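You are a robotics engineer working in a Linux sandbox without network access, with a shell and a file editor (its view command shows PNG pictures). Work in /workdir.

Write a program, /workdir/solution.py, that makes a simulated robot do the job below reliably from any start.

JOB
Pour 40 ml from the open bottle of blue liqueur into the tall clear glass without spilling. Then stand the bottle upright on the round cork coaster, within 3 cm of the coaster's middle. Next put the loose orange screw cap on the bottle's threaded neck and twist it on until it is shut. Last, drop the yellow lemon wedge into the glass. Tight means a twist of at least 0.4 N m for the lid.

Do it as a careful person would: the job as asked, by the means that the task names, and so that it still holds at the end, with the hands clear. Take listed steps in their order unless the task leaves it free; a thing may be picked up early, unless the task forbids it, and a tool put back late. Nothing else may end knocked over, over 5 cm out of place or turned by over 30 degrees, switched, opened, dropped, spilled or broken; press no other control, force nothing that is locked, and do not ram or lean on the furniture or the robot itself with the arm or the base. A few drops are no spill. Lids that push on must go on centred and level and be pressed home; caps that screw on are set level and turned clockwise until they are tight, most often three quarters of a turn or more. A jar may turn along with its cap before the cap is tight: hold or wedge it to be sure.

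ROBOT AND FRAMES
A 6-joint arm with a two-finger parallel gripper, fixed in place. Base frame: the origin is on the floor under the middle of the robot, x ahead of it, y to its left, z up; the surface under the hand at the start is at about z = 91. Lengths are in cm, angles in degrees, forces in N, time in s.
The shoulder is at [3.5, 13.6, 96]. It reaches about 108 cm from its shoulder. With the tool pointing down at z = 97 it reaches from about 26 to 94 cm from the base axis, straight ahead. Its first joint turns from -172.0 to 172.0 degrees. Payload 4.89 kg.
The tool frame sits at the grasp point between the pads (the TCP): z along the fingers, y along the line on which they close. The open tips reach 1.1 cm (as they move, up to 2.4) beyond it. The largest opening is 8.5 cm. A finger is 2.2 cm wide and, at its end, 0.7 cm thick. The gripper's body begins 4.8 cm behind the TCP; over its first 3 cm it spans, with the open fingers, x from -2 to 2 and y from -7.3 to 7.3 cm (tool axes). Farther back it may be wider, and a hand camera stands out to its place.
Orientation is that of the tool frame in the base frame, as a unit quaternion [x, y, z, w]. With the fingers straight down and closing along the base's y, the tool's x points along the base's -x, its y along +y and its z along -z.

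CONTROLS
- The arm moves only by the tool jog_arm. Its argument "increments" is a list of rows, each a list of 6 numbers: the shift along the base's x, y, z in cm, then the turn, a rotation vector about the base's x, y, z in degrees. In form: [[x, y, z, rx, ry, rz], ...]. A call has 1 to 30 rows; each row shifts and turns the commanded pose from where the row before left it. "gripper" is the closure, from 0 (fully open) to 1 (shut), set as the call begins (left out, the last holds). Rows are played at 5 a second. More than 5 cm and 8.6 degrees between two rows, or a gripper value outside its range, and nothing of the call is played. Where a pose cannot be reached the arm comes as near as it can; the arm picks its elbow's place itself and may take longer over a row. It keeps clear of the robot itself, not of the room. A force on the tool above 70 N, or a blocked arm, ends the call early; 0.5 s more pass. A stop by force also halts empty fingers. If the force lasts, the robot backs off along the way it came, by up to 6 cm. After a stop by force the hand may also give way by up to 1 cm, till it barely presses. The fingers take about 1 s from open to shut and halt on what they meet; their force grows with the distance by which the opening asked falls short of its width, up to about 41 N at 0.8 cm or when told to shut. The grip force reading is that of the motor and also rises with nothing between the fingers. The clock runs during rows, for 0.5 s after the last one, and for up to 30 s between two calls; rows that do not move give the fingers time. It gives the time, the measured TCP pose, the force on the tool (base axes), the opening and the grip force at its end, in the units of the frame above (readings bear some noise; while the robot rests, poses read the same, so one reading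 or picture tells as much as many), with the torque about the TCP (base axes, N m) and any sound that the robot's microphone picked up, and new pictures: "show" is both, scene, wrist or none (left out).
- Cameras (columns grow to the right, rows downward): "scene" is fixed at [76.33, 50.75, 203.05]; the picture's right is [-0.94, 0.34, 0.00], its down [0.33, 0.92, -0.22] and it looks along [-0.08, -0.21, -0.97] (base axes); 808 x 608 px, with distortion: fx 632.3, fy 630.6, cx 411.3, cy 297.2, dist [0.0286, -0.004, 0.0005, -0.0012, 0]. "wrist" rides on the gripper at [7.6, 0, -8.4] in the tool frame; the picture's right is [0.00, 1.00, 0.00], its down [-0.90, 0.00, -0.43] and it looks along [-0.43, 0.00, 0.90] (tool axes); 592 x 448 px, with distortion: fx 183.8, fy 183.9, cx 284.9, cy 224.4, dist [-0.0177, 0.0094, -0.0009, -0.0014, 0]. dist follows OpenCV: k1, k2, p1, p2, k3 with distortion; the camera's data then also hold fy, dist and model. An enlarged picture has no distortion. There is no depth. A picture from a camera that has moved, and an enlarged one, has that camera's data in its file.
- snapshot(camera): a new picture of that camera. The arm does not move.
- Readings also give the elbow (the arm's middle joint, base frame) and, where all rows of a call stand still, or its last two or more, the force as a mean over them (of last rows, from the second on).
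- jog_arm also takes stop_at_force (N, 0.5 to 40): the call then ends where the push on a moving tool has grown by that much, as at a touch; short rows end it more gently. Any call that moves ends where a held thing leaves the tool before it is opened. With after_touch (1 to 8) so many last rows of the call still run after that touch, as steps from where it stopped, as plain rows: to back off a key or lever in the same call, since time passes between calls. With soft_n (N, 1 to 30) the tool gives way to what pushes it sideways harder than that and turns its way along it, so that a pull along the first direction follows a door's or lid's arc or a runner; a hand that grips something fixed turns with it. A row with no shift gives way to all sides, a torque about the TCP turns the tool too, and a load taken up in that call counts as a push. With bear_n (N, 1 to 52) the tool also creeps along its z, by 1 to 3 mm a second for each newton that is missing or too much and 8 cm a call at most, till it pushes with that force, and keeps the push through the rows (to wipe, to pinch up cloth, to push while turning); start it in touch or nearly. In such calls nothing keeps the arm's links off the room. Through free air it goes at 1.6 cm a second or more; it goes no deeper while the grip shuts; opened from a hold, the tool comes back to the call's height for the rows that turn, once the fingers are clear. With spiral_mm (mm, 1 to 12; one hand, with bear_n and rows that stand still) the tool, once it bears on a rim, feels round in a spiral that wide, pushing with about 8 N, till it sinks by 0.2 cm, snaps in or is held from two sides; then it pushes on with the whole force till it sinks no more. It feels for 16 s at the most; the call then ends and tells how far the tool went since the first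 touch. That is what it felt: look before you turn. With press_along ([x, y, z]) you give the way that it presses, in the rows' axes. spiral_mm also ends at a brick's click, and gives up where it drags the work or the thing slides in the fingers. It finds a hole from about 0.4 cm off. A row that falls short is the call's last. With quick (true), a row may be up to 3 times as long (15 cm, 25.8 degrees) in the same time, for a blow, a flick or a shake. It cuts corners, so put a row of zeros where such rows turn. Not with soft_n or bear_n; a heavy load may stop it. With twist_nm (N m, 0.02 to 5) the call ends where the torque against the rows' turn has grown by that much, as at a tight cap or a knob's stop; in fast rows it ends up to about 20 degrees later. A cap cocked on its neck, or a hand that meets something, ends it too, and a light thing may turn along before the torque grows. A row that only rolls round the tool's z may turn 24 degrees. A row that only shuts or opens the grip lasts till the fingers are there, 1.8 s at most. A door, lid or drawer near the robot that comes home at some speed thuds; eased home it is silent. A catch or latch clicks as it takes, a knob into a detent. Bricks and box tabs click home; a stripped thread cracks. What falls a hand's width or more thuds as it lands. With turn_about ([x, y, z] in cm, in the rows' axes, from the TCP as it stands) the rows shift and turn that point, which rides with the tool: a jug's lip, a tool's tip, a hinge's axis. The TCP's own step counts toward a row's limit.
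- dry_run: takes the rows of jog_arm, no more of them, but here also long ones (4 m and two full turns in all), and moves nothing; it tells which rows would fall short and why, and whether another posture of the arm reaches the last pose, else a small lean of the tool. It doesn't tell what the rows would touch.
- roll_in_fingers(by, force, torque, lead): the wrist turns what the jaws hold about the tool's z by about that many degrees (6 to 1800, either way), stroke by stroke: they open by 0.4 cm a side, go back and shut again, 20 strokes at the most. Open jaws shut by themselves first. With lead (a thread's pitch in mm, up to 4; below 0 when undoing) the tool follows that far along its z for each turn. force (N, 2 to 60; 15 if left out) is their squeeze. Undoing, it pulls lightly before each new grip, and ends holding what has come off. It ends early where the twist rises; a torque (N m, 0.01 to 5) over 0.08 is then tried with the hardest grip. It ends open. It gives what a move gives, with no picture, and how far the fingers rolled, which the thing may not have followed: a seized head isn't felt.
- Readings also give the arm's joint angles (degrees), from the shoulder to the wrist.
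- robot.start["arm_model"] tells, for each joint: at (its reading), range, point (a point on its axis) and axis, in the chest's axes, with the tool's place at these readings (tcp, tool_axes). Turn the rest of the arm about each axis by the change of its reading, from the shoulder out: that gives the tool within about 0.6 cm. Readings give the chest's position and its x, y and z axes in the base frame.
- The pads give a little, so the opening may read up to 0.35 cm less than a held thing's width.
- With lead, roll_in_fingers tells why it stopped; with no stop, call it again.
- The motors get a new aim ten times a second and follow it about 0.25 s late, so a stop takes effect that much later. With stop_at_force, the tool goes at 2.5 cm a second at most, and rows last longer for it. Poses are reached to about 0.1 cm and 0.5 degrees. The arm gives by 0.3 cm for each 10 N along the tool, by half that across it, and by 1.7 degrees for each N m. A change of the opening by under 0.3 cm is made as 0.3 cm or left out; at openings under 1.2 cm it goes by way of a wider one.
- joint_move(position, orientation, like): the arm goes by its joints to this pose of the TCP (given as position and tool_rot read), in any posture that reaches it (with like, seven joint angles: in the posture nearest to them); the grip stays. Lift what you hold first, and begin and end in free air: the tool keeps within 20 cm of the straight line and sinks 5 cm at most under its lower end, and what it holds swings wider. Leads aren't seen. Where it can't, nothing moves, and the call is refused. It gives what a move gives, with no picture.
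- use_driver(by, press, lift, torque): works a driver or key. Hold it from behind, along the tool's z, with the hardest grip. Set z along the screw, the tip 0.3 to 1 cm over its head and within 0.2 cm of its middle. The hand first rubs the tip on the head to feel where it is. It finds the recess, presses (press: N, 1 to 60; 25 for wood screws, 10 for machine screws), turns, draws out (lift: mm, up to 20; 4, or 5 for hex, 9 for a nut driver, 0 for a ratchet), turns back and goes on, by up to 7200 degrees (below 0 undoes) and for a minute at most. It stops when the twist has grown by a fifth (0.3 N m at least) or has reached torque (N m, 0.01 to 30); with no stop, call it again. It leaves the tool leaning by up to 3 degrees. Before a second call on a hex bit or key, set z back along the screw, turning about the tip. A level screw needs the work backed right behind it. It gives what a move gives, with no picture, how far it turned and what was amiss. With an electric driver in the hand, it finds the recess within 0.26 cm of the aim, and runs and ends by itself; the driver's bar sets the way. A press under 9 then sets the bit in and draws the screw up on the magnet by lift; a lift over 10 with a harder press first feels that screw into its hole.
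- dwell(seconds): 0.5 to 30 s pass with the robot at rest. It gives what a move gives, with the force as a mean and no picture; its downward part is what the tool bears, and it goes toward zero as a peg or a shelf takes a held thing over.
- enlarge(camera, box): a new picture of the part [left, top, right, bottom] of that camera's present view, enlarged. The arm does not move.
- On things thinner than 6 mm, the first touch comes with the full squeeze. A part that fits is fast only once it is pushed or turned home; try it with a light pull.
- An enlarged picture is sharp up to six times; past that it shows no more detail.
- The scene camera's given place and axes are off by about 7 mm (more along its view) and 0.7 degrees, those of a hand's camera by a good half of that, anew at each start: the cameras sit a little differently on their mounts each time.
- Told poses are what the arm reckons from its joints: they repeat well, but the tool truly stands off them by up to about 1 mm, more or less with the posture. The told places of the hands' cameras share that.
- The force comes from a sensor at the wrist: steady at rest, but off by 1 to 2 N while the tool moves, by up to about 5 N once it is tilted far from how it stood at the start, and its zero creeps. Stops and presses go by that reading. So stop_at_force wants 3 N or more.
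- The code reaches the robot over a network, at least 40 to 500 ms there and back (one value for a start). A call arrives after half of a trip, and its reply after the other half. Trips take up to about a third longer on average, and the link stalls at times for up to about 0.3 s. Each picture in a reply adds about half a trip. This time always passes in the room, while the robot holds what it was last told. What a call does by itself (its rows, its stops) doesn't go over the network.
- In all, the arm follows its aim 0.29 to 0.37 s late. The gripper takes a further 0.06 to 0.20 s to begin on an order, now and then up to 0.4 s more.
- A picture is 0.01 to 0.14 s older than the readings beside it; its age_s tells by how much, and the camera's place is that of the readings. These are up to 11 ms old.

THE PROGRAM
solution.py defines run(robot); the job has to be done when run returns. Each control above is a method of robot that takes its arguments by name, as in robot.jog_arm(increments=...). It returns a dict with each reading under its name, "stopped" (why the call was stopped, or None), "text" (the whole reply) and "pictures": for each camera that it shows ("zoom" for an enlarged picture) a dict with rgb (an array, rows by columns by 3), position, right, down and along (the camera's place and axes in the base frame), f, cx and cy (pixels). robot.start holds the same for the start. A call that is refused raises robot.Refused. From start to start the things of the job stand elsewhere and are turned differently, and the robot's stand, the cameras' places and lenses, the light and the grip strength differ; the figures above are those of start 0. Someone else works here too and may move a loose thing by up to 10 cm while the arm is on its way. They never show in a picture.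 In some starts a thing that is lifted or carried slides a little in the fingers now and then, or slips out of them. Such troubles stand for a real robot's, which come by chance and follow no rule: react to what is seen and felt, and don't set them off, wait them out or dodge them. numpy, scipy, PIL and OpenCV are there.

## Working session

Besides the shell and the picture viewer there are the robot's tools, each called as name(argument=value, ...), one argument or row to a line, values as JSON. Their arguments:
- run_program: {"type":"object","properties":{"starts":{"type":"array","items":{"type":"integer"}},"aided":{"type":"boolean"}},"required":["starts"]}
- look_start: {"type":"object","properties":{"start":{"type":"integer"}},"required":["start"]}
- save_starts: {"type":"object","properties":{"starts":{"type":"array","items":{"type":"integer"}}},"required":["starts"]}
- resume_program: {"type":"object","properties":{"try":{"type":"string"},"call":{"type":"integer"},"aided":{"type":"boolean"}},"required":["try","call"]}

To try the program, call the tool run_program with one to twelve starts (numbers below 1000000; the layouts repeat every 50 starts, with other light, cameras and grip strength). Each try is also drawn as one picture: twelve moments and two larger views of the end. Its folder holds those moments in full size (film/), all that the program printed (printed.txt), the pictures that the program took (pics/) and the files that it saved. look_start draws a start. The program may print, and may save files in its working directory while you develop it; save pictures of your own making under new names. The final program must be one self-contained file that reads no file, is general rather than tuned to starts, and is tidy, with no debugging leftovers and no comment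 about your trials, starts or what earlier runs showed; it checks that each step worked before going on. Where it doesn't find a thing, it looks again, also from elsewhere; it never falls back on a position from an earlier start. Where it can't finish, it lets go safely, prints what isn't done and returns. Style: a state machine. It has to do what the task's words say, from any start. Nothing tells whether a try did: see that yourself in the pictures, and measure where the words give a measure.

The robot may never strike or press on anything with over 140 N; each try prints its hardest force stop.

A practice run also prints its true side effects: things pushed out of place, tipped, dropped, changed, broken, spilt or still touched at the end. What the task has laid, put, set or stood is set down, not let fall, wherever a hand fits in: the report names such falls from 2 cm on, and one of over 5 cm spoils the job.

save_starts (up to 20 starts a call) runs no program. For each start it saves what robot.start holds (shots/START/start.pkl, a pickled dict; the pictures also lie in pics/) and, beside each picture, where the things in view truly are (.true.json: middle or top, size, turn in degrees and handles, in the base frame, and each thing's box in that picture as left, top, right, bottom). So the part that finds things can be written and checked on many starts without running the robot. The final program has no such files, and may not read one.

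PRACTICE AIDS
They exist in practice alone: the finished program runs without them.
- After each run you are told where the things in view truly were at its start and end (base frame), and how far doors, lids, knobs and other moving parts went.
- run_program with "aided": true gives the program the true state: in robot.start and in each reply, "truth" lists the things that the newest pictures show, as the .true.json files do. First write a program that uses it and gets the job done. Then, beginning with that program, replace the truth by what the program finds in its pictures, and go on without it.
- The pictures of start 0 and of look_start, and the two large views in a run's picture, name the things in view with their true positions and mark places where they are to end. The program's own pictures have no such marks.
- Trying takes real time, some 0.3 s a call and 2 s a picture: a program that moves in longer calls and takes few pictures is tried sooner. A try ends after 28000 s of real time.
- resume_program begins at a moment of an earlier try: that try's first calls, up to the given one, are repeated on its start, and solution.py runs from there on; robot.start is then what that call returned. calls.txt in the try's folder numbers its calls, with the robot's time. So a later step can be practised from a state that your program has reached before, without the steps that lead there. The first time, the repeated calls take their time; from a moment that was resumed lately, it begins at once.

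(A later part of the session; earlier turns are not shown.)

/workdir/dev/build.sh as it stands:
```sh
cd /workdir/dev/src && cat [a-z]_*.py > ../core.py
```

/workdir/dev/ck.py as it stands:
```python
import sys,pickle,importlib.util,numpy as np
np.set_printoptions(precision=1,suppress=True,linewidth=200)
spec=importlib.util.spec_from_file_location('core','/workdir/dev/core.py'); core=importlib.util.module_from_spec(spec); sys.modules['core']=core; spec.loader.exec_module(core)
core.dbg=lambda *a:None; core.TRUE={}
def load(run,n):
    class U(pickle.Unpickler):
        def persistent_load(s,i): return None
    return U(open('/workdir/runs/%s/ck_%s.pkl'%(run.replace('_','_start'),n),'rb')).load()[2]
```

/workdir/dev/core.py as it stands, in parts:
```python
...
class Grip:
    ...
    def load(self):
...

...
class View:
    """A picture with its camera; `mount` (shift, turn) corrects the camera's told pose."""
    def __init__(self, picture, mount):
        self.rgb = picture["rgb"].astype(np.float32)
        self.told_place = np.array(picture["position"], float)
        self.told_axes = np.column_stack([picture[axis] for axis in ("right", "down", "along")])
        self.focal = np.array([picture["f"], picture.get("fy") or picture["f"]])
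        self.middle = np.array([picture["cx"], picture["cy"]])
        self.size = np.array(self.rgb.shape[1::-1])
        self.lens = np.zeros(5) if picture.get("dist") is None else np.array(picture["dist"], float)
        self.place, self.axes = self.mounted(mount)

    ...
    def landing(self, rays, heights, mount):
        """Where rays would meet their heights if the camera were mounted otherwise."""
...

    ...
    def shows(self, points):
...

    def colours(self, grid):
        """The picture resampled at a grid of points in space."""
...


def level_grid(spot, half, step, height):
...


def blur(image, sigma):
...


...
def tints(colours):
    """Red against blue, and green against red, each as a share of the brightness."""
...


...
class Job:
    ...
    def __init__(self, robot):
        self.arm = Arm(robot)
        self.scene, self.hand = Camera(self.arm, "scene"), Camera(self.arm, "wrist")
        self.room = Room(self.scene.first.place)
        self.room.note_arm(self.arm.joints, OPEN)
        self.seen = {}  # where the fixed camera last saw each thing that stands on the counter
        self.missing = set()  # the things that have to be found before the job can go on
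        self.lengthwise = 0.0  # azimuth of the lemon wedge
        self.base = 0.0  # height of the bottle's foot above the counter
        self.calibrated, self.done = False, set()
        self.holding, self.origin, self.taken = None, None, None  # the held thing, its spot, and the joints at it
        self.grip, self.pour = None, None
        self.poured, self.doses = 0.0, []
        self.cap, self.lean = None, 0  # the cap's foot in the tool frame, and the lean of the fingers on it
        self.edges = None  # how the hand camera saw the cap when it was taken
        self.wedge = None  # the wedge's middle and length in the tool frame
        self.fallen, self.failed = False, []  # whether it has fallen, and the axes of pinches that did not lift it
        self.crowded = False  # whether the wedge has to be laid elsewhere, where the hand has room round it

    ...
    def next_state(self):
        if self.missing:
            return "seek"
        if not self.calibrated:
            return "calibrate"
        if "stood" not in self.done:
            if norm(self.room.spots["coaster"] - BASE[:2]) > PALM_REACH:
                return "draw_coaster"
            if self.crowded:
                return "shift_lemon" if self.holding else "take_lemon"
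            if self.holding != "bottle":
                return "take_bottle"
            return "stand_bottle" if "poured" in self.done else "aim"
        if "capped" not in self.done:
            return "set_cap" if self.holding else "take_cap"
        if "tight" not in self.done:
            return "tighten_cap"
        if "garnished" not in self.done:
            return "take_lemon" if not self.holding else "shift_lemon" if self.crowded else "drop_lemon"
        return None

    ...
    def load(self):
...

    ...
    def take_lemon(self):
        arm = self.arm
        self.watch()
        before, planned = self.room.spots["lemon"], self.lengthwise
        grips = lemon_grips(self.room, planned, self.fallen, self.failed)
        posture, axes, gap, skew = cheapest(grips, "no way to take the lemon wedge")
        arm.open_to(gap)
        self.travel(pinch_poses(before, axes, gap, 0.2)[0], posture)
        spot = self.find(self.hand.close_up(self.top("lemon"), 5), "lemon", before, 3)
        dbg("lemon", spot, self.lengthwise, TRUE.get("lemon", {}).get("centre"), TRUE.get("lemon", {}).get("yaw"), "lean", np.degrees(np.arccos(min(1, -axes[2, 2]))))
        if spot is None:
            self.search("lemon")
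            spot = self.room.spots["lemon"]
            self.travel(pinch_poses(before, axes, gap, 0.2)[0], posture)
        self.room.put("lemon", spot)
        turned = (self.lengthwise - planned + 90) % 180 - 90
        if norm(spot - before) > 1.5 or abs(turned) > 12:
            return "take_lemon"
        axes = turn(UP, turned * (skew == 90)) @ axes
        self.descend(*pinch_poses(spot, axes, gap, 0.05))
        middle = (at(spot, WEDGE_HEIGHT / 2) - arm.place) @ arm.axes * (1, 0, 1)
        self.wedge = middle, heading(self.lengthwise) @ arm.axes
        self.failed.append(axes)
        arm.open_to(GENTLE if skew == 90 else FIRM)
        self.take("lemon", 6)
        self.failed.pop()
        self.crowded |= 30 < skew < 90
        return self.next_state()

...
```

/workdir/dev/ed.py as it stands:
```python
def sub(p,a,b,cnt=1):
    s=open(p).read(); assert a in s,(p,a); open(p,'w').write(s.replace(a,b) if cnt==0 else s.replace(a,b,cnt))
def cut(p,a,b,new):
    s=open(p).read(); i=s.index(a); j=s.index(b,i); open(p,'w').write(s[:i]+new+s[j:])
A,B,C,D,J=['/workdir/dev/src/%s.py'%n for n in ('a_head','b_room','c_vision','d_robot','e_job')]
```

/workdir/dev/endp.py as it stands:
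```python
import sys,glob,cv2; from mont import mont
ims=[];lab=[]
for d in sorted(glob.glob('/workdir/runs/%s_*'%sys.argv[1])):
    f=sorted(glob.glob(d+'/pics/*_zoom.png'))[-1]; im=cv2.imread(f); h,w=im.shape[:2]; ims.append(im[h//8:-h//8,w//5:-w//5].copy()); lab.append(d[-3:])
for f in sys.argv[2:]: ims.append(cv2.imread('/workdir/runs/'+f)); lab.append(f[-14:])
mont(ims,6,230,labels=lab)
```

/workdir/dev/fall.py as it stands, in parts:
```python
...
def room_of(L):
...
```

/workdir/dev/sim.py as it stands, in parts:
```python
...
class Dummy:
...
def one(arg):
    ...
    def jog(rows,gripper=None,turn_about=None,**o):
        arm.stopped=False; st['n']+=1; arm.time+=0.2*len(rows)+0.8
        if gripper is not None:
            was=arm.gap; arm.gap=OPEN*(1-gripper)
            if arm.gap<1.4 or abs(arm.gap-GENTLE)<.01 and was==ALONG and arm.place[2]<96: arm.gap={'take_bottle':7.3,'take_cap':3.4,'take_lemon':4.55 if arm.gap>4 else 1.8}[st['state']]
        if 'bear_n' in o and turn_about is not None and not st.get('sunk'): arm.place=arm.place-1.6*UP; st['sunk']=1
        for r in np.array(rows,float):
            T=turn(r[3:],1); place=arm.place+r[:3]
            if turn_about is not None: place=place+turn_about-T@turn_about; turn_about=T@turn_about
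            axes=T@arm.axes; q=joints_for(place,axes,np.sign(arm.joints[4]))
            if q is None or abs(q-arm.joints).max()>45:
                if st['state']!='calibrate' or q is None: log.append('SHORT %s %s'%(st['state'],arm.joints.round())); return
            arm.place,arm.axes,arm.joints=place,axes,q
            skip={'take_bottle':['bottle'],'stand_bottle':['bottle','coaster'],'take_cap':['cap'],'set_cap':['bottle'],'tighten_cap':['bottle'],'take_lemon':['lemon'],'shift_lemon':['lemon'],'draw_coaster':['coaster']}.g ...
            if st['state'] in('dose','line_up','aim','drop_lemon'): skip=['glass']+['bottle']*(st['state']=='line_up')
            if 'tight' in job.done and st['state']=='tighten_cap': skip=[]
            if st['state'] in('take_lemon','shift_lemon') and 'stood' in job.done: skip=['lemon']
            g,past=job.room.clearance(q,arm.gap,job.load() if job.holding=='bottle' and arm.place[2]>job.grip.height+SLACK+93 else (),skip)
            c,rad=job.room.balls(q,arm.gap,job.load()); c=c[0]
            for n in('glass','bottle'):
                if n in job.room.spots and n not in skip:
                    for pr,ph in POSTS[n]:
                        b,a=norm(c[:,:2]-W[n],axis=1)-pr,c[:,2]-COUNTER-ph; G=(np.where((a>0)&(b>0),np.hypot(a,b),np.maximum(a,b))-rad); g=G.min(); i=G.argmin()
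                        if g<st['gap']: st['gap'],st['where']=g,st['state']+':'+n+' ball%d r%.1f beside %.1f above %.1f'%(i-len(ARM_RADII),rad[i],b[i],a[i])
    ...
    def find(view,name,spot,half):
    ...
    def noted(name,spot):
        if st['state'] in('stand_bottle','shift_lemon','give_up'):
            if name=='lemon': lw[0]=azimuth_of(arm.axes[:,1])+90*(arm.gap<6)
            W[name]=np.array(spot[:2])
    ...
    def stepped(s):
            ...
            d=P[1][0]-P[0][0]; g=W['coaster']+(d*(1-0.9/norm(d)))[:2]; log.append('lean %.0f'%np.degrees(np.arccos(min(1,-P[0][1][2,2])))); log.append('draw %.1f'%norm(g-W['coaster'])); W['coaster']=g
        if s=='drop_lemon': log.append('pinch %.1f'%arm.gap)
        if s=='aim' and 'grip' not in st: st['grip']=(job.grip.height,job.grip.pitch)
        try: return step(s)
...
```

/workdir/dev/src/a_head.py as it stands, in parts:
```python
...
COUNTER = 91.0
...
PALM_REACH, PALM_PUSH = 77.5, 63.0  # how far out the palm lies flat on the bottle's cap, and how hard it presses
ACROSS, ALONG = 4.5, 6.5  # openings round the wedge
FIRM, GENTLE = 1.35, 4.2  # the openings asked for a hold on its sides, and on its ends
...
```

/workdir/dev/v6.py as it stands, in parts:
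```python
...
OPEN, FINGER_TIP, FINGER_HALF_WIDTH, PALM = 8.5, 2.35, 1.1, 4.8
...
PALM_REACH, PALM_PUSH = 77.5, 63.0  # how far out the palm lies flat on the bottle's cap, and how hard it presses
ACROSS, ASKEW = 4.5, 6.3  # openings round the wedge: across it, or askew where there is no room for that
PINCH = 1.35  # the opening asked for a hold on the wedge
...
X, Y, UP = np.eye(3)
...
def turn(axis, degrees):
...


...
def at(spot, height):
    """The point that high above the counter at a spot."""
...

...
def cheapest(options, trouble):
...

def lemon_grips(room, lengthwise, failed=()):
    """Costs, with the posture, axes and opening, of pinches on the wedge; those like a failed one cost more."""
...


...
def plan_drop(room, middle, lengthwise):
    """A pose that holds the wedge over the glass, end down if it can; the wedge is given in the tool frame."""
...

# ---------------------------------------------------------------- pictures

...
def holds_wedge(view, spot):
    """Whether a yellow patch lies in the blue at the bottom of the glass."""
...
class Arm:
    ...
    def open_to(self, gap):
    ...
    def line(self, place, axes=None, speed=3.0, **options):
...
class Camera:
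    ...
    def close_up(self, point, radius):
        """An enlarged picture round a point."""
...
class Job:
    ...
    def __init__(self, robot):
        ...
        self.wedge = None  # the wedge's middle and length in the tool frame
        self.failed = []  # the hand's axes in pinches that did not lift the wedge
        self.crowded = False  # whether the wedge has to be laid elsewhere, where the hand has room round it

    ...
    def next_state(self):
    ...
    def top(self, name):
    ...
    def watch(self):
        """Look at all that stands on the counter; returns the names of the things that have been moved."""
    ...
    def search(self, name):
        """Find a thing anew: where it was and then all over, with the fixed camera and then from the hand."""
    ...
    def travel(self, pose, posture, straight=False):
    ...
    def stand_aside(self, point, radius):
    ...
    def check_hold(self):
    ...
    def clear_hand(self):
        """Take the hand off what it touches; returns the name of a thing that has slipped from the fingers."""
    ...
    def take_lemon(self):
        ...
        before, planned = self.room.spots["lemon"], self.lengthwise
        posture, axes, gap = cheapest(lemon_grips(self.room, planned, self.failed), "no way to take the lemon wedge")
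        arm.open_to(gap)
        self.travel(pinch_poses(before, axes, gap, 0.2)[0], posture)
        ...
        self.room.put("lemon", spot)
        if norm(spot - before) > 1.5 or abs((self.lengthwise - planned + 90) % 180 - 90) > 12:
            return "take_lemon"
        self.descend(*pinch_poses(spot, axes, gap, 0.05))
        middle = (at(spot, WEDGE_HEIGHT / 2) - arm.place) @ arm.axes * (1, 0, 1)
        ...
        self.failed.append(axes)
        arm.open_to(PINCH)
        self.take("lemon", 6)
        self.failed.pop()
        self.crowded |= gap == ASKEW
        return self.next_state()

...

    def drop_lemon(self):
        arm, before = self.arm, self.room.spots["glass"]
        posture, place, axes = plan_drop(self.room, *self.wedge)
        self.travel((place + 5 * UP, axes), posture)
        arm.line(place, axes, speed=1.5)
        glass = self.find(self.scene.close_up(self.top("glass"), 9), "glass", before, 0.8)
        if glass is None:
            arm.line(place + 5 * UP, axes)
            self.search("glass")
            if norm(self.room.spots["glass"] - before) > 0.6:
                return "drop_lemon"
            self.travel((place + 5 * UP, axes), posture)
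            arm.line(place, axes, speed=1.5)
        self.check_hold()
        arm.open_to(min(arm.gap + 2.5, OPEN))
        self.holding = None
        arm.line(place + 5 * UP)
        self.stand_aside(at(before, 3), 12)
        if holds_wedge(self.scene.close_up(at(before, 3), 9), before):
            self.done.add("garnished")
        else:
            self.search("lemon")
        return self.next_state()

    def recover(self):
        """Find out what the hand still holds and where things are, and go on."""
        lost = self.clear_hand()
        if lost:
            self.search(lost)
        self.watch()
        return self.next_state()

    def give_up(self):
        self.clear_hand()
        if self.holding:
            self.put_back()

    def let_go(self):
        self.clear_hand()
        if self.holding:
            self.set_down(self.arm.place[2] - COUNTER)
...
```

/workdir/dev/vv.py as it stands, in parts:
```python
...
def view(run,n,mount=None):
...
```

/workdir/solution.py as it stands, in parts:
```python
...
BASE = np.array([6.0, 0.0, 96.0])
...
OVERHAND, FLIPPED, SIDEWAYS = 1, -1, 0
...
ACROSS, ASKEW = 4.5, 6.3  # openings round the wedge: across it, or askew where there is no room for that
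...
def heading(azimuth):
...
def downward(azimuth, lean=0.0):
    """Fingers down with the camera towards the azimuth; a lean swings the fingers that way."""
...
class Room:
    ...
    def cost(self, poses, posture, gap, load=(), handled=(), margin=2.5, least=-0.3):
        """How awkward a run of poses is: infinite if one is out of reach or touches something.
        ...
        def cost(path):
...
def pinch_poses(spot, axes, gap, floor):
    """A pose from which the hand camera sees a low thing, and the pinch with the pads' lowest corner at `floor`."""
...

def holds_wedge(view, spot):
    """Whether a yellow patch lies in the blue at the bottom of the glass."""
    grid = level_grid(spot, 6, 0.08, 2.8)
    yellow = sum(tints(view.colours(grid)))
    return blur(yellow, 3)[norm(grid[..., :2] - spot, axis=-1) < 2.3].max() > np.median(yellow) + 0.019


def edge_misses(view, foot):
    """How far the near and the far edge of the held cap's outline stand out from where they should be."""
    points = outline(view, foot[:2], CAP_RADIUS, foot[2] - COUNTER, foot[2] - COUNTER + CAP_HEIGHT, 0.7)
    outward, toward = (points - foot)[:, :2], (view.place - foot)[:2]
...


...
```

```bash
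cd /workdir/dev; python - <<'E'
from ed import *
v=open('v6.py').read()
def part(a,b): i=v.index(a); return v[i:v.index(b,i)]
cut(A,'ACROSS, ALONG =','HOVER =',part('ACROSS, ASKEW =','HOVER ='))
s=open(B).read(); open(B,'w').write(s[:s.index('def lemon_grips(')]+part('def lemon_grips(','# ---------------------------------------------------------------- pictures'))
sub(J,'''        self.fallen, self.failed = False, []  # whether it has fallen, and the axes of pinches that did not lift it
''','''        self.failed = []  # the hand's axes in pinches that did not lift the wedge
''')
sub(J,'''        grips = lemon_grips(self.room, planned, self.fallen, self.failed)
        posture, axes, gap, skew = cheapest(grips, "no way to take the lemon wedge")
''','''        posture, axes, gap = cheapest(lemon_grips(self.room, planned, self.failed), "no way to take the lemon wedge")
''')
sub(J,'''        turned = (self.lengthwise - planned + 90) % 180 - 90
        if norm(spot - before) > 1.5 or abs(turned) > 12:
            return "take_lemon"
        axes = turn(UP, turned * (skew == 90)) @ axes
''','''        if norm(spot - before) > 1.5 or abs((self.lengthwise - planned + 90) % 180 - 90) > 12:
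            return "take_lemon"
''')
sub(J,'arm.open_to(GENTLE if skew == 90 else FIRM)','arm.open_to(PINCH)')
sub(J,'self.crowded |= 30 < skew < 90','self.crowded |= gap == ASKEW')
cut(J,'    def drop_lemon(self):','    def give_up(self):','''    def drop_lemon(self):
        arm, before = self.arm, self.room.spots["glass"]
        posture, place, axes = plan_drop(self.room, *self.wedge)
        self.travel((place + 5 * UP, axes), posture)
        arm.line(place, axes, speed=1.5)
        glass = self.find(self.scene.close_up(self.top("glass"), 9), "glass", before, 0.8)
        dbg("glass", glass, TRUE.get("glass", {}).get("centre"))
        if glass is None:
            arm.line(place + 5 * UP, axes)
            self.search("glass")
            if norm(self.room.spots["glass"] - before) > 0.6:
                return "drop_lemon"
            self.travel((place + 5 * UP, axes), posture)
            arm.line(place, axes, speed=1.5)
        self.check_hold()
        arm.open_to(min(arm.gap + 2.5, OPEN))
        self.holding = None
        arm.line(place + 5 * UP)
        return "check_garnish"

    def check_garnish(self):
        bottom = at(self.room.spots["glass"], 3)
        self.stand_aside(bottom, 12)
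        if holds_wedge(self.scene.close_up(bottom, 9), bottom[:2]):
            self.done.add("garnished")
        else:
            self.search("lemon")
        return self.next_state()

    def recover(self):
        """Find out what the hand still holds and where things are, and go on."""
        lost = self.clear_hand()
        if lost == "lemon" and "tight" in self.done:
            return "check_garnish"
        if lost:
            self.search(lost)
        self.watch()
        return self.next_state()

''')
sub('sim.py',"            if arm.gap<1.4 or abs(arm.gap-GENTLE)<.01 and was==ALONG and arm.place[2]<96: arm.gap","            if arm.gap<1.4: arm.gap")
sub('sim.py',"'take_lemon':4.55 if arm.gap>4 else 1.8}","'take_lemon':1.8}")
sub('sim.py',"+90*(arm.gap<6)","+90")
sub('sim.py',"        if s=='drop_lemon': log.append('pinch %.1f'%arm.gap)\n","")
E
sh build.sh; python final.py; diff v6.py ../solution.py; cat fall.py; cat t212.py | head -20; grep -h "> yellow" ../runs/0[0-7]*/log.txt | awk '{print $3}' | sort -g | tr '\n' ' '
```

```text
unused: ['_', '__init__']
undefined: []
long: [] lines 1646
1613,1614c1613,1618
<         self.stand_aside(at(before, 3), 12)
<         if holds_wedge(self.scene.close_up(at(before, 3), 9), before):
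---
>         return "check_garnish"
> 
>     def check_garnish(self):
>         bottom = at(self.room.spots["glass"], 3)
>         self.stand_aside(bottom, 12)
>         if holds_wedge(self.scene.close_up(bottom, 9), bottom[:2]):
1622a1627,1628
>         if lost == "lemon" and "tight" in self.done:
>             return "check_garnish"
"""where a wedge that slips on the way would lie, and whether it can be taken again"""
import sys
from ck import *
from core import *
from multiprocessing import Pool
CACHE=pickle.load(open('/workdir/dev/layouts.pkl','rb'))
def room_of(L):
    start=pickle.load(open('/workdir/shots/%d/start.pkl'%L,'rb')); start.pop('truth',None)
    class R: pass
    R.start=start; job=Job(R); room=job.room; W=dict(CACHE[L]['spots']); room.edges=CACHE[L]['edges']
    for n,s in W.items(): room.put(n,s)
    room.spots['bottle']=W['coaster']; room.spots.pop('cap'); return room
def best(room,lw): return min(c for c,_ in lemon_grips(room,lw))
def one(L):
    rng=np.random.default_rng(L); room=room_of(L); lw=CACHE[L]['lw']; out=[]
    try: posture,axes,gap=cheapest(lemon_grips(room,lw),'')
    except Trouble: return []
    spot=room.spots.pop('lemon'); place=pinch_poses(spot,axes,gap,0.05)[1][0]
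    middle=(at(spot,0.9)-place)@axes*(1,0,1); p2,dp,da=plan_drop(room,middle,heading(lw)@axes)
    path=joint_path(room.route(joints_for(place+6*UP,axes,posture),joints_for(dp+5*UP,da,p2),1.8,SMALL_LOAD,False),2.0)
    P,Ax,_=skeleton(path); way=np.vstack([np.linspace(place,P[0],len(P)//3),P,np.linspace(P[-1],dp,len(P)//3)])
    for k in rng.integers(0,len(way),int(sys.argv[1])):
        p=way[k]; g=room.spots['glass']
        if norm(p[:2]-g)<2.2: out.append((L,'in',None,None)); continue
        q=p[:2]+rng.normal(size=2)*(0.5+0.15*(p[2]-COUNTER)); d=norm(q-g)
        if d<4.3: q=g+(q-g)/d*rng.uniform(4.3,6.5)
        a=rng.uniform(0,180); room.spots['lemon']=q
        out.append((L,'ok' if np.isfinite(best(room,a)) else 'none',q,a))
    return out
if __name__=='__main__':
    with Pool() as p: res=sum(p.map(one,range(50),1),[])
    print(Counter(r[1] for r in res)); pickle.dump([r for r in res if r[1]=='none'],open('none.pkl','wb'))
    for L,k,q,a in res:
        if k=='none': W=CACHE[L]['spots']; print(L,'reach %.0f glass %.1f at %.0f bottle %.1f lime %.1f'%(norm(q-BASE[:2]),norm(q-W['glass']),(azimuth_of(q-W['glass'])-azimuth_of(W['glass']-BASE[:2])+180)%360-180,norm(q-W['coaster']),norm(q-W.get('lime',0))))
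import sys, json, glob, numpy as np, cv2
from PIL import Image
import core
from core import *
def load(p):
    d=json.load(open(p[:-4]+'.json'))
    d=d.get('camera',d)
    d['rgb']=np.array(Image.open(p).convert('RGB'))
    return d
if __name__=='__main__':
    print(open('../runs/064_start212/pics/001_zoom.json').read())
    print(open('../runs/064_start212/pics/000_scene.json').read())
0.020830981 0.021586644 0.044819035 0.045204427 0.046108183 0.047629926 0.048513215 0.05106649 0.051142126 0.052195553 0.055490714 0.06308499 0.0659367 0.06693547 0.06866909 0.072176725 0.073062055 0.07325419 0.07379856 0.07493105 0.077987395 0.08355385 0.0863648 0.089591235 0.09079426 0.100918114 0.10135607 0.101748705 0.102412775 0.104184136 0.105748884 0.10703397 0.109831475 0.12943482 0.13041504 0.13339397 0.1348309 0.13825247 0.14768775 0.1481274 0.14973675 0.15027596 0.15233794 0.15483664 0.15493542 0.15539798 0.15669979 0.15788841 0.1606277 0.16095515 0.16173476 0.16211864 0.16355354 0.16491051 0.1654549 0.17017312 0.17021269 0.17248671 0.17408374 0.17637746 0.17705248 0.17734146 0.17785236 0.18314892 0.18403786 0.18655589 0.19270921 0.19363403 
```

```bash
cd /workdir/dev; cat > neg.py <<'E'
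import glob,pickle,sys
from ck import *
from core import *
out=[]
for f in sorted(glob.glob('../runs/0[3-7]*/v/*.pkl')):
    d=pickle.load(open(f,'rb'))
    if d.get('state') not in('take_cap','take_lemon','drop_lemon') or d['position'][2]<190 or 'spots' not in d: continue
    log=open(f[:f.index('/v/')]+'/log.txt').read()
    if 'DOSE' not in log or 'lemon' not in d['truth']: continue
    n=int(f[-7:-4]); k=log.find('  #%d '%n)
    if 'DOSE' not in log[:k]: continue
    g=d['spots']['glass']; l=np.array(d['truth']['lemon']['centre']); pos=norm(l[:2]-g)<2.5 and l[2]<96
    if d['state']=='drop_lemon' and not pos: continue
    d['rgb']=cv2.imdecode(np.frombuffer(d['png'],np.uint8),1); v=View(d,d['mount'])
    grid=level_grid(g,6,0.08,2.8)
    if not v.shows(grid[75,75]): continue
    col=v.colours(grid); yellow=sum(tints(col)); inside=norm(grid[...,:2]-g,axis=-1)<2.3; y=blur(yellow,3)[inside]
    out.append((y.max()-np.median(yellow),pos,f,col.astype(np.uint8),np.percentile(y,10)-np.median(yellow),y.max()-np.percentile(y,10)))
out.sort(key=lambda o:-o[0]); neg=[o for o in out if not o[1]]; pos=[o for o in out if o[1]]
print(len(neg),np.array([o[0] for o in neg]).round(3)); print(len(pos),np.array([o[0] for o in pos]).round(3))
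tiles=[cv2.putText(o[3].copy(),'%.3f'%o[0],(2,12),0,.45,(0,255,0)) for o in neg[:20]+pos[-10:]]
Image=__import__('PIL.Image').Image; Image.fromarray(np.vstack([np.hstack(tiles[i:i+10]) for i in(0,10,20)])).save('m.jpg')
E
python neg.py
```

```text
201 [ 0.1  0.1  0.1  0.1  0.1  0.1  0.1  0.1  0.1  0.   0.   0.   0.   0.   0.   0.   0.   0.   0.   0.   0.   0.   0.   0.   0.   0.   0.   0.   0.   0.   0.   0.   0.   0.   0.   0.   0.   0.   0.
  0.   0.   0.   0.   0.   0.   0.   0.   0.   0.   0.   0.   0.   0.   0.   0.   0.   0.   0.   0.   0.   0.   0.   0.   0.   0.   0.   0.   0.   0.   0.   0.   0.   0.   0.   0.   0.   0.   0.
  0.   0.  -0.  -0.  -0.  -0.  -0.  -0.  -0.  -0.  -0.  -0.  -0.  -0.  -0.  -0.  -0.  -0.  -0.  -0.  -0.  -0.  -0.  -0.  -0.  -0.  -0.  -0.  -0.  -0.  -0.  -0.  -0.  -0.  -0.  -0.  -0.  -0.  -0.
 -0.  -0.  -0.  -0.  -0.  -0.  -0.  -0.  -0.  -0.  -0.  -0.  -0.  -0.  -0.  -0.  -0.  -0.  -0.  -0.  -0.  -0.  -0.  -0.  -0.  -0.  -0.  -0.  -0.  -0.  -0.  -0.  -0.  -0.  -0.  -0.  -0.  -0.  -0.
 -0.  -0.  -0.  -0.  -0.  -0.  -0.  -0.  -0.  -0.  -0.  -0.  -0.  -0.  -0.  -0.  -0.  -0.  -0.  -0.  -0.  -0.  -0.  -0.  -0.  -0.  -0.  -0.  -0.  -0.  -0.  -0.  -0.  -0.  -0.  -0.  -0.  -0.  -0.
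 -0.  -0.  -0.  -0.  -0.  -0. ]
75 [0.2 0.2 0.2 0.2 0.2 0.2 0.2 0.2 0.2 0.2 0.2 0.2 0.2 0.2 0.2 0.2 0.2 0.2 0.2 0.2 0.2 0.2 0.2 0.2 0.2 0.2 0.2 0.2 0.2 0.2 0.2 0.2 0.2 0.2 0.2 0.2 0.2 0.1 0.1 0.1 0.1 0.1 0.1 0.1 0.1 0.1 0.1 0.1 0.1
 0.1 0.1 0.1 0.1 0.1 0.1 0.1 0.1 0.1 0.1 0.1 0.1 0.1 0.1 0.1 0.1 0.1 0.1 0.1 0.  0.  0.  0.  0.  0.  0. ]
```

View /workdir/dev/m.jpg

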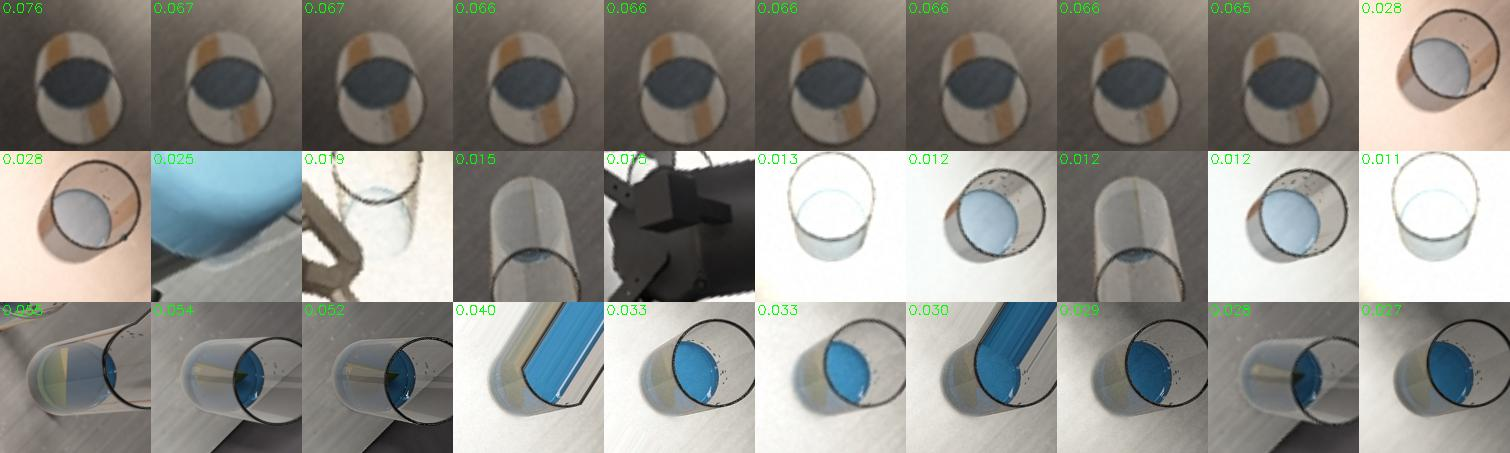

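```bash
cd /workdir/dev; cat >> neg.py <<'E'
pickle.dump([(o[1],o[2],o[3]) for o in out],open('neg.pkl','wb'))
E
python neg.py >/dev/null; cat > neg2.py <<'E'
import pickle
from ck import *
from core import *
np.set_printoptions(precision=3,linewidth=200)
D=pickle.load(open('neg.pkl','rb')); grid=level_grid((0,0),6,0.08,2.8); inside=norm(grid[...,:2],axis=-1)<2.3
def sc(col,k):
    warm,leaf=(blur(t-np.median(t),3) for t in tints(col.astype(np.float32)))
    return np.minimum(warm+leaf,warm+k*leaf)[inside].max()
for k in(1,1.5,2,2.5,3,4):
    s=np.array([sc(c,k) for p,f,c in D]); P=np.array([p for p,f,c in D])
    print(k,'neg',np.sort(s[~P])[::-1][:14],'pos',np.sort(s[P])[:8])
s=np.array([sc(c,2.5) for p,f,c in D]); o=np.argsort(-s); neg=[i for i in o if not P[i]][:10]; pos=[i for i in o if P[i]][-10:]
from PIL import Image
t=[cv2.putText(D[i][2].copy(),'%.3f'%s[i],(2,12),0,.45,(0,255,0)) for i in neg+pos]
Image.fromarray(np.vstack([np.hstack(t[:10]),np.hstack(t[10:])])).save('m.jpg')
E
python neg2.py
```

```text
1 neg [0.076 0.067 0.066 0.066 0.066 0.066 0.066 0.065 0.065 0.028 0.028 0.025 0.02  0.016] pos [0.026 0.028 0.028 0.029 0.032 0.033 0.041 0.053]
1.5 neg [0.035 0.032 0.03  0.03  0.029 0.029 0.028 0.028 0.028 0.015 0.014 0.013 0.013 0.012] pos [0.024 0.026 0.027 0.029 0.032 0.033 0.035 0.047]
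2 neg [0.014 0.013 0.012 0.011 0.01  0.009 0.007 0.005 0.005 0.005 0.004 0.004 0.004 0.003] pos [0.022 0.026 0.027 0.029 0.032 0.033 0.035 0.037]
2.5 neg [0.014 0.013 0.012 0.011 0.007 0.007 0.005 0.005 0.005 0.005 0.004 0.004 0.004 0.003] pos [0.022 0.026 0.027 0.029 0.032 0.033 0.035 0.035]
3 neg [0.014 0.013 0.012 0.011 0.007 0.005 0.005 0.005 0.005 0.005 0.004 0.004 0.004 0.003] pos [0.022 0.026 0.027 0.029 0.032 0.033 0.034 0.035]
4 neg [0.014 0.013 0.012 0.011 0.007 0.005 0.005 0.005 0.004 0.004 0.004 0.004 0.004 0.003] pos [0.022 0.026 0.027 0.029 0.032 0.032 0.033 0.035]
```

View /workdir/dev/m.jpg

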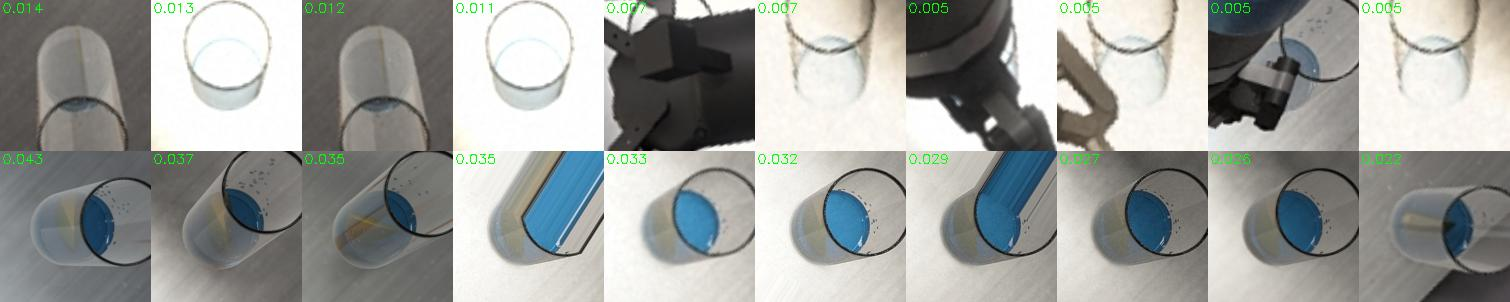

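```bash
cd /workdir/dev; cat > neg3.py <<'E'
import glob,os
from t212 import *
np.set_printoptions(precision=3,linewidth=200)
R=[]
for d in sorted(glob.glob('../runs/0[4-7]*')):
    if os.path.exists(d+'/log.txt') or not os.path.exists(d+'/printed.txt') or 'All done' not in open(d+'/printed.txt').read(): continue
    p=sorted(glob.glob(d+'/pics/*.png'))[-1]; v=View(load(p),np.zeros(6))
    ray=np.r_[(v.size/2-v.middle)/v.focal,1]; g=v.landing(ray,COUNTER+3.0,np.zeros(6))
    grid=level_grid(g,6,0.08,2.8); inside=norm(grid[...,:2]-g,axis=-1)<2.3; col=v.colours(grid)
    warm,leaf=(blur(t-np.median(t),3) for t in tints(col))
    R.append((np.minimum(warm+leaf,warm+2.2*leaf)[inside].max(),(warm+leaf)[inside].max(),d,col.astype(np.uint8)))
R.sort(key=lambda r:r[0]); print(len(R)); [print('%.3f %.3f %s'%r[:3]) for r in R[:10]]
Image.fromarray(np.hstack([r[3] for r in R[:10]])).save('m.jpg')
E
python neg3.py
```

```text
103
0.027 0.027 ../runs/078_start284
0.027 0.039 ../runs/068_start229
0.031 0.032 ../runs/078_start281
0.035 0.041 ../runs/078_start282
0.036 0.045 ../runs/077_start278
0.037 0.082 ../runs/077_start269
0.042 0.049 ../runs/077_start277
0.042 0.043 ../runs/064_start215
0.044 0.044 ../runs/068_start231
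0.045 0.055 ../runs/078_start287
```

View /workdir/dev/m.jpg

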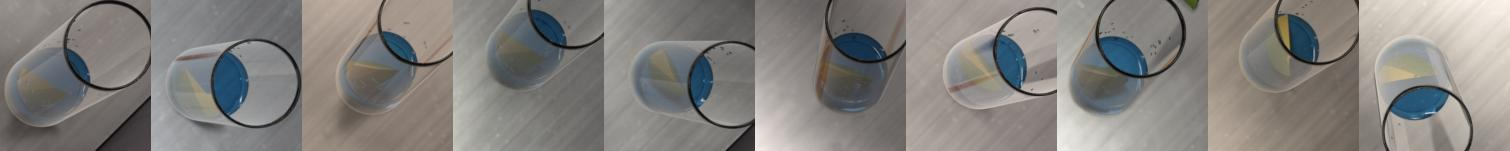

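```bash
cd /workdir/dev; python - <<'E'
from ed import *
cut(C,'def holds_wedge(','def edge_misses(','''def holds_wedge(view, spot):
    """Whether a patch that is yellow, and not orange, lies in the blue at the bottom of the glass."""
    grid = level_grid(spot, 6, 0.08, 2.8)
    warm, leaf = (blur(tint - np.median(tint), 3) for tint in tints(view.colours(grid)))
    yellow = np.minimum(warm + leaf, warm + 2.2 * leaf)[norm(grid[..., :2] - spot, axis=-1) < 2.3]
    dbg("yellow", yellow.max())
    return yellow.max() > 0.017


''')
E
sh build.sh; python final.py; cp ../solution.py v7.py
cat > fall2.py <<'E'
from fall import *
N=pickle.load(open('none.pkl','rb'))+[(42,'none',None,None)]
def wide(room,lw):
    best=(np.inf,)
    for posture, skew, back, lean, bank in itertools.product((OVERHAND, FLIPPED), (0,-12,12,-24,24,-45,45,-68,68,90), (0, 180), range(-77, 78, 7), (0,-7,7,-14,14,-21,21)):
        axes, gap = downward(lw + back + skew, lean) @ turn(X, bank), ACROSS if abs(skew) < 30 else ASKEW
        c=room.cost(pinch_poses(room.spots["lemon"], axes, gap, 0.2), posture, gap, (), ["lemon"])+ (skew / 6) ** 2*(skew!=90)+40*(skew==90) + max(lean / 8, -lean / 5) + abs(bank)
        best=min(best,(c,skew,lean,bank))
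    return best
def two(n):
    L,_,q,a=n; room=room_of(L)
    if q is None: q,a=np.array([99.0,17.5]),float(sys.argv[1])
    room.spots['lemon']=q; w=wide(room,a); g=room.spots['glass']; ok=[]
    for az in range(0,360,45):
        room.spots['glass']=g+4.3*heading(az)[:2]
        if norm(room.spots['glass']-q)>norm(g-q): ok.append(round(best(room,a)))  if np.isfinite(best(room,a)) else None
    return L,round(norm(q-BASE[:2])),round(norm(q-g),1),w,ok
if __name__=='__main__':
    with Pool() as p:
        for r in p.map(two,N[:-1],1): print(r)
E
OMP_NUM_THREADS=1 timeout 500 python fall2.py 0; grep "truly, at the end" -r ../runs/079_start292/*.txt | head -2; cat ../runs/079_start292/printed.txt | head
```

```text
unused: ['_', '__init__']
undefined: []
long: [] lines 1647
(7, 102, np.float64(6.1), (inf,), [])
(7, 101, np.float64(4.9), (inf,), [26, 26, 26, 29])
(16, 83, np.float64(5.8), (inf,), [22, 50, 25, 20, 15])
(22, 104, np.float64(4.7), (inf,), [])
(31, 96, np.float64(5.0), (inf,), [46])
(45, 90, np.float64(5.2), (inf,), [])
The glass holds 38.1 ml.
The cap is tight at 0.48 N m.
drop_lemon: the arm was held up
take_lemon: no way to take the lemon wedge
take_lemon: no way to take the lemon wedge
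take_lemon: no way to take the lemon wedge
take_lemon: no way to take the lemon wedge
take_lemon: no way to take the lemon wedge
take_lemon: no way to take the lemon wedge
take_lemon: no way to take the lemon wedge
```

```bash
cd /workdir/dev; cat > creep.py <<'E'
import sys; sys.path.insert(0,'/workdir/dev')
import wrap, numpy as np
def hook(core,job,P):
    J=core.Job; cal=J.calibrate; drop=J.drop_lemon; once=[]
    def calibrate(self):
        s=cal(self)
        if not self.calibrated: return s
        self.done|={'poured','stood','capped','tight'}; self.crowded=False
        self.room.spots.pop('cap',None)
        return 'take_lemon'
    def drop_lemon(self):
        if once: return drop(self)
        once.append(1); arm=self.arm
        if int(abs(P.T['bottle']['centre'][0])*10)%2:
            posture,place,axes=core.plan_drop(self.room,*self.wedge); self.travel((place+2*core.UP,axes),posture)
        else: arm.line(arm.place+5*core.UP)
        arm.open_to(4.5); arm.open_to(core.PINCH); self.check_hold()
    J.calibrate,J.drop_lemon=calibrate,drop_lemon
def run(robot): wrap.run(robot,hook=hook)
E
cp creep.py ../solution.py; (OMP_NUM_THREADS=1 nice python sim.py "range(50)" "[0]" > a.txt 2>&1 &)
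```

```text
(no output)
```

run_program(
  starts=[252,125,209,603],
  aided=true,
)

```text
start 252: the program ran to its end; ended at 20 s after 12 calls; force stops 0; side effects: none; picture: runs/086_start252/film.png
truly, at the start (base frame, cm): blue curacao bottle middle [65.1, 57.6, 105.9], turned -161.0 degrees; tall glass middle [86.8, -2.9, 98.5], turned 151.0 degrees; coaster middle [58.6, 33.6, 91.3], turned 8.0 degrees; lemon wedge middle [58.6, -2.0, 91.9], turned -143.0 degrees
truly, at the end (base frame, cm): blue curacao bottle middle [65.1, 57.6, 105.9], turned -161.0 degrees; tall glass middle [86.8, -2.9, 98.5], turned 151.0 degrees; coaster middle [58.6, 33.6, 91.3], turned 8.0 degrees; lemon wedge middle [58.6, -2.0, 91.9], turned -143.0 degrees; lid middle [46.0, 5.0, 92.2], turned 180.0 degrees
truly, parts that move: top bar sink unit drawer slides from 0 (shut) to 475 (open) mm: 0 at the start, 0 to 0 on the way, 0 at the end; second bar sink unit drawer slides from 0 (shut) to 475 (open) mm: 0 at the start, 0 to 0 on the way, 0 at the end
CRASH ~~~~~~~^^^^^^
  File "/workdir/dev/core.py", line 1136, in top
    return at(self.room.spots[name], HEIGHTS[name] + self.base * (name == "bottle"))
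              ~~~~~~~~~~~~~~~^^^^^^
KeyError: 'cap'

start 125: the program ran to its end; ended at 22 s after 12 calls; force stops 0; side effects: none; picture: runs/086_start125/film.png
truly, at the start (base frame, cm): blue curacao bottle middle [50.7, 46.3, 105.9], turned 134.0 degrees; tall glass middle [89.4, 8.6, 98.5], turned -27.0 degrees; coaster middle [43.4, 25.3, 91.3], turned 53.0 degrees; lemon wedge middle [84.7, -22.1, 91.9], turned 141.0 degrees
truly, at the end (base frame, cm): blue curacao bottle middle [50.7, 46.3, 105.9], turned 134.0 degrees; tall glass middle [89.4, 8.6, 98.5], turned -27.0 degrees; coaster middle [43.4, 25.3, 91.3], turned 53.0 degrees; lemon wedge middle [84.7, -22.1, 91.9], turned 141.0 degrees
truly, parts that move: top bar sink unit drawer slides from 0 (shut) to 475 (open) mm: 0 at the start, 0 to 0 on the way, 0 at the end; second bar sink unit drawer slides from 0 (shut) to 475 (open) mm: 0 at the start, 0 to 0 on the way, 0 at the end
CRASH ~~~~~~~^^^^^^
  File "/workdir/dev/core.py", line 1136, in top
    return at(self.room.spots[name], HEIGHTS[name] + self.base * (name == "bottle"))
              ~~~~~~~~~~~~~~~^^^^^^
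KeyError: 'cap'

start 209: the program ran to its end; ended at 19 s after 12 calls; force stops 0; side effects: none; picture: runs/086_start209/film.png
truly, at the start (base frame, cm): blue curacao bottle middle [37.9, 44.7, 105.9], turned 5.0 degrees; tall glass middle [92.1, 36.3, 98.5], turned 116.0 degrees; coaster middle [75.2, 25.0, 91.3], turned 129.0 degrees; lemon wedge middle [92.0, 12.6, 91.9], turned -7.0 degrees
truly, at the end (base frame, cm): blue curacao bottle middle [37.9, 44.7, 105.9], turned 5.0 degrees; tall glass middle [92.1, 36.3, 98.5], turned 116.0 degrees; coaster middle [75.2, 25.0, 91.3], turned 129.0 degrees; lemon wedge middle [92.0, 12.6, 91.9], turned -7.0 degrees; lid middle [71.4, 14.8, 92.2], turned -135.0 degrees
truly, parts that move: top bar sink unit drawer slides from 0 (shut) to 475 (open) mm: 0 at the start, 0 to 0 on the way, 0 at the end; second bar sink unit drawer slides from 0 (shut) to 475 (open) mm: 0 at the start, 0 to 0 on the way, 0 at the end
CRASH ~~~~~~~^^^^^^
  File "/workdir/dev/core.py", line 1136, in top
    return at(self.room.spots[name], HEIGHTS[name] + self.base * (name == "bottle"))
              ~~~~~~~~~~~~~~~^^^^^^
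KeyError: 'cap'

start 603: the program ran to its end; ended at 26 s after 12 calls; force stops 0; side effects: none; picture: runs/086_start603/film.png
truly, at the start (base frame, cm): blue curacao bottle middle [51.4, 47.9, 105.9], turned 116.0 degrees; tall glass middle [74.0, 28.1, 98.5], turned 41.0 degrees; coaster middle [59.0, 27.4, 91.3], turned 139.0 degrees; lemon wedge middle [75.2, 6.8, 91.9], turned 52.0 degrees
truly, at the end (base frame, cm): blue curacao bottle middle [51.4, 47.9, 105.9], turned 116.0 degrees; tall glass middle [74.0, 28.1, 98.5], turned 41.0 degrees; coaster middle [59.0, 27.4, 91.3], turned 139.0 degrees; lemon wedge middle [75.2, 6.8, 91.9], turned 52.0 degrees; lid middle [64.3, 14.9, 92.2], turned -135.0 degrees
truly, parts that move: top bar sink unit drawer slides from 0 (shut) to 475 (open) mm: 0 at the start, 0 to 0 on the way, 0 at the end; second bar sink unit drawer slides from 0 (shut) to 475 (open) mm: 0 at the start, 0 to 0 on the way, 0 at the end
CRASH ~~~~~~~^^^^^^
  File "/workdir/dev/core.py", line 1136, in top
    return at(self.room.spots[name], HEIGHTS[name] + self.base * (name == "bottle"))
              ~~~~~~~~~~~~~~~^^^^^^
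KeyError: 'cap'
```

```bash
cd /workdir/dev; cp v7.py ../solution.py; for d in ../runs/086_*; do echo $d; grep -h "STATE\|TROUBLE\|yellow\|> found" $d/log.txt | cut -c1-110 | tail -n +3; done; cat a.txt
```

```text
../runs/086_start125
   > found coaster [45.66 25.25] [43.4, 25.3, 91.3]
STATE take_lemon call 11
../runs/086_start209
   > found coaster [74.09 24.42] [75.2, 25.0, 91.3]
STATE take_lemon call 11
../runs/086_start252
   > found coaster [57.48 33.11] [58.6, 33.6, 91.3]
STATE take_lemon call 11
../runs/086_start603
   > found coaster [57.55 27.51] [59.0, 27.4, 91.3]
STATE take_lemon call 11
```

```bash
cd /workdir/dev; sed -i "/spots.pop('cap'/d" creep.py; cp creep.py ../solution.py
```

```text
(no output)
```

run_program(
  starts=[252,125,209,603],
  aided=true,
)

```text
start 252: the program ran to its end; ended at 56 s after 26 calls; force stops 0; side effects: none; picture: runs/087_start252/film.png
truly, at the start (base frame, cm): blue curacao bottle middle [65.1, 57.6, 105.9], turned -161.0 degrees; tall glass middle [86.8, -2.9, 98.5], turned 151.0 degrees; coaster middle [58.6, 33.6, 91.3], turned 8.0 degrees; lemon wedge middle [58.6, -2.0, 91.9], turned -143.0 degrees
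truly, at the end (base frame, cm): blue curacao bottle middle [65.1, 57.6, 105.9], turned -161.0 degrees; tall glass middle [86.8, -2.9, 98.5], turned 151.0 degrees; coaster middle [58.6, 33.6, 91.3], turned 8.0 degrees; lime wedge middle [66.8, -20.2, 91.9], turned 180.0 degrees
truly, parts that move: top bar sink unit drawer slides from 0 (shut) to 475 (open) mm: 0 at the start, 0 to 0 on the way, 0 at the end; second bar sink unit drawer slides from 0 (shut) to 475 (open) mm: 0 at the start, 0 to 0 on the way, 0 at the end
drop_lemon: the lemon is not in the fingers
All done.

start 125: the program ran to its end; ended at 76 s after 33 calls; force stops 0; side effects: none; picture: runs/087_start125/film.png
truly, at the start (base frame, cm): blue curacao bottle middle [50.7, 46.3, 105.9], turned 134.0 degrees; tall glass middle [89.4, 8.6, 98.5], turned -27.0 degrees; coaster middle [43.4, 25.3, 91.3], turned 53.0 degrees; lemon wedge middle [84.7, -22.1, 91.9], turned 141.0 degrees
truly, at the end (base frame, cm): blue curacao bottle middle [50.7, 46.3, 105.9], turned 134.0 degrees; tall glass middle [89.4, 8.6, 98.5], turned -27.0 degrees; coaster middle [47.8, 31.0, 91.3], turned 53.0 degrees; lemon wedge middle [88.5, 9.3, 93.3], turned 123.0 degrees; lid middle [64.3, 14.9, 92.2], turned -135.0 degrees
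truly, parts that move: top bar sink unit drawer slides from 0 (shut) to 475 (open) mm: 0 at the start, 0 to 0 on the way, 0 at the end; second bar sink unit drawer slides from 0 (shut) to 475 (open) mm: 0 at the start, 0 to 0 on the way, 0 at the end
drop_lemon: the lemon is not in the fingers
All done.

start 209: the program ran to its end; ended at 56 s after 27 calls; force stops 0; side effects: none; picture: runs/087_start209/film.png
truly, at the start (base frame, cm): blue curacao bottle middle [37.9, 44.7, 105.9], turned 5.0 degrees; tall glass middle [92.1, 36.3, 98.5], turned 116.0 degrees; coaster middle [75.2, 25.0, 91.3], turned 129.0 degrees; lemon wedge middle [92.0, 12.6, 91.9], turned -7.0 degrees
truly, at the end (base frame, cm): blue curacao bottle middle [37.9, 44.7, 105.9], turned 5.0 degrees; tall glass middle [92.1, 36.3, 98.5], turned 116.0 degrees; coaster middle [75.2, 25.0, 91.3], turned 129.0 degrees; lid middle [71.4, 14.8, 92.2], turned -135.0 degrees; lime wedge middle [99.9, 0.2, 91.9], turned -135.0 degrees
truly, parts that move: top bar sink unit drawer slides from 0 (shut) to 475 (open) mm: 0 at the start, 0 to 0 on the way, 0 at the end; second bar sink unit drawer slides from 0 (shut) to 475 (open) mm: 0 at the start, 0 to 0 on the way, 0 at the end
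drop_lemon: the lemon is not in the fingers
All done.

start 603: the program ran to its end; ended at 101 s after 43 calls; force stops 0; side effects: none; picture: runs/087_start603/film.png
truly, at the start (base frame, cm): blue curacao bottle middle [51.4, 47.9, 105.9], turned 116.0 degrees; tall glass middle [74.0, 28.1, 98.5], turned 41.0 degrees; coaster middle [59.0, 27.4, 91.3], turned 139.0 degrees; lemon wedge middle [75.2, 6.8, 91.9], turned 52.0 degrees
truly, at the end (base frame, cm): blue curacao bottle middle [51.4, 47.9, 105.9], turned 116.0 degrees; tall glass middle [74.0, 28.1, 98.5], turned 41.0 degrees; coaster middle [59.0, 27.4, 91.3], turned 139.0 degrees; lemon wedge middle [73.9, 27.7, 93.1], turned -107.0 degrees; lid middle [64.3, 14.9, 92.2], turned -135.0 degrees
truly, parts that move: top bar sink unit drawer slides from 0 (shut) to 475 (open) mm: 0 at the start, 0 to 0 on the way, 0 at the end; second bar sink unit drawer slides from 0 (shut) to 475 (open) mm: 0 at the start, 0 to 0 on the way, 0 at the end
drop_lemon: the lemon is not in the fingers
All done.
```

```bash
cd /workdir/dev; cp v7.py ../solution.py; for d in ../runs/087_*; do echo $d; grep -h "STATE\|TROUBLE\|yellow\|> found" $d/log.txt | cut -c1-110 | tail -n +3; done; cat a.txt
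```

```text
../runs/087_start125
   > found coaster [50.01 30.9 ] [47.8, 31.0, 91.3]
STATE calibrate call 6
   > found coaster [50.01 30.91] [47.8, 31.0, 91.3]
STATE take_lemon call 17
STATE drop_lemon call 25
   > TROUBLE the lemon is not in the fingers
STATE recover call 29
STATE check_garnish call 31
   > yellow 0.14707182
../runs/087_start209
   > found coaster [74.1  24.42] [75.2, 25.0, 91.3]
STATE take_lemon call 11
STATE drop_lemon call 19
   > TROUBLE the lemon is not in the fingers
STATE recover call 23
STATE check_garnish call 25
   > yellow 0.07311647
../runs/087_start252
   > found coaster [57.48 33.11] [58.6, 33.6, 91.3]
STATE take_lemon call 11
STATE drop_lemon call 19
   > TROUBLE the lemon is not in the fingers
STATE recover call 22
STATE check_garnish call 24
   > yellow 0.11935757
../runs/087_start603
   > found coaster [57.55 27.51] [59.0, 27.4, 91.3]
STATE take_lemon call 11
STATE drop_lemon call 19
   > TROUBLE the lemon is not in the fingers
STATE recover call 22
STATE check_garnish call 24
   > yellow 0.0032717143
   > found lemon [75.56  6.48] [76.1, 6.2, 91.5]
STATE take_lemon call 28
STATE drop_lemon call 36
STATE check_garnish call 41
   > yellow 0.047629975
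50 of 50
```

```bash
cd /workdir/dev; python endp.py 087; cmp v7.py ../solution.py && echo final
```

```text
final
```

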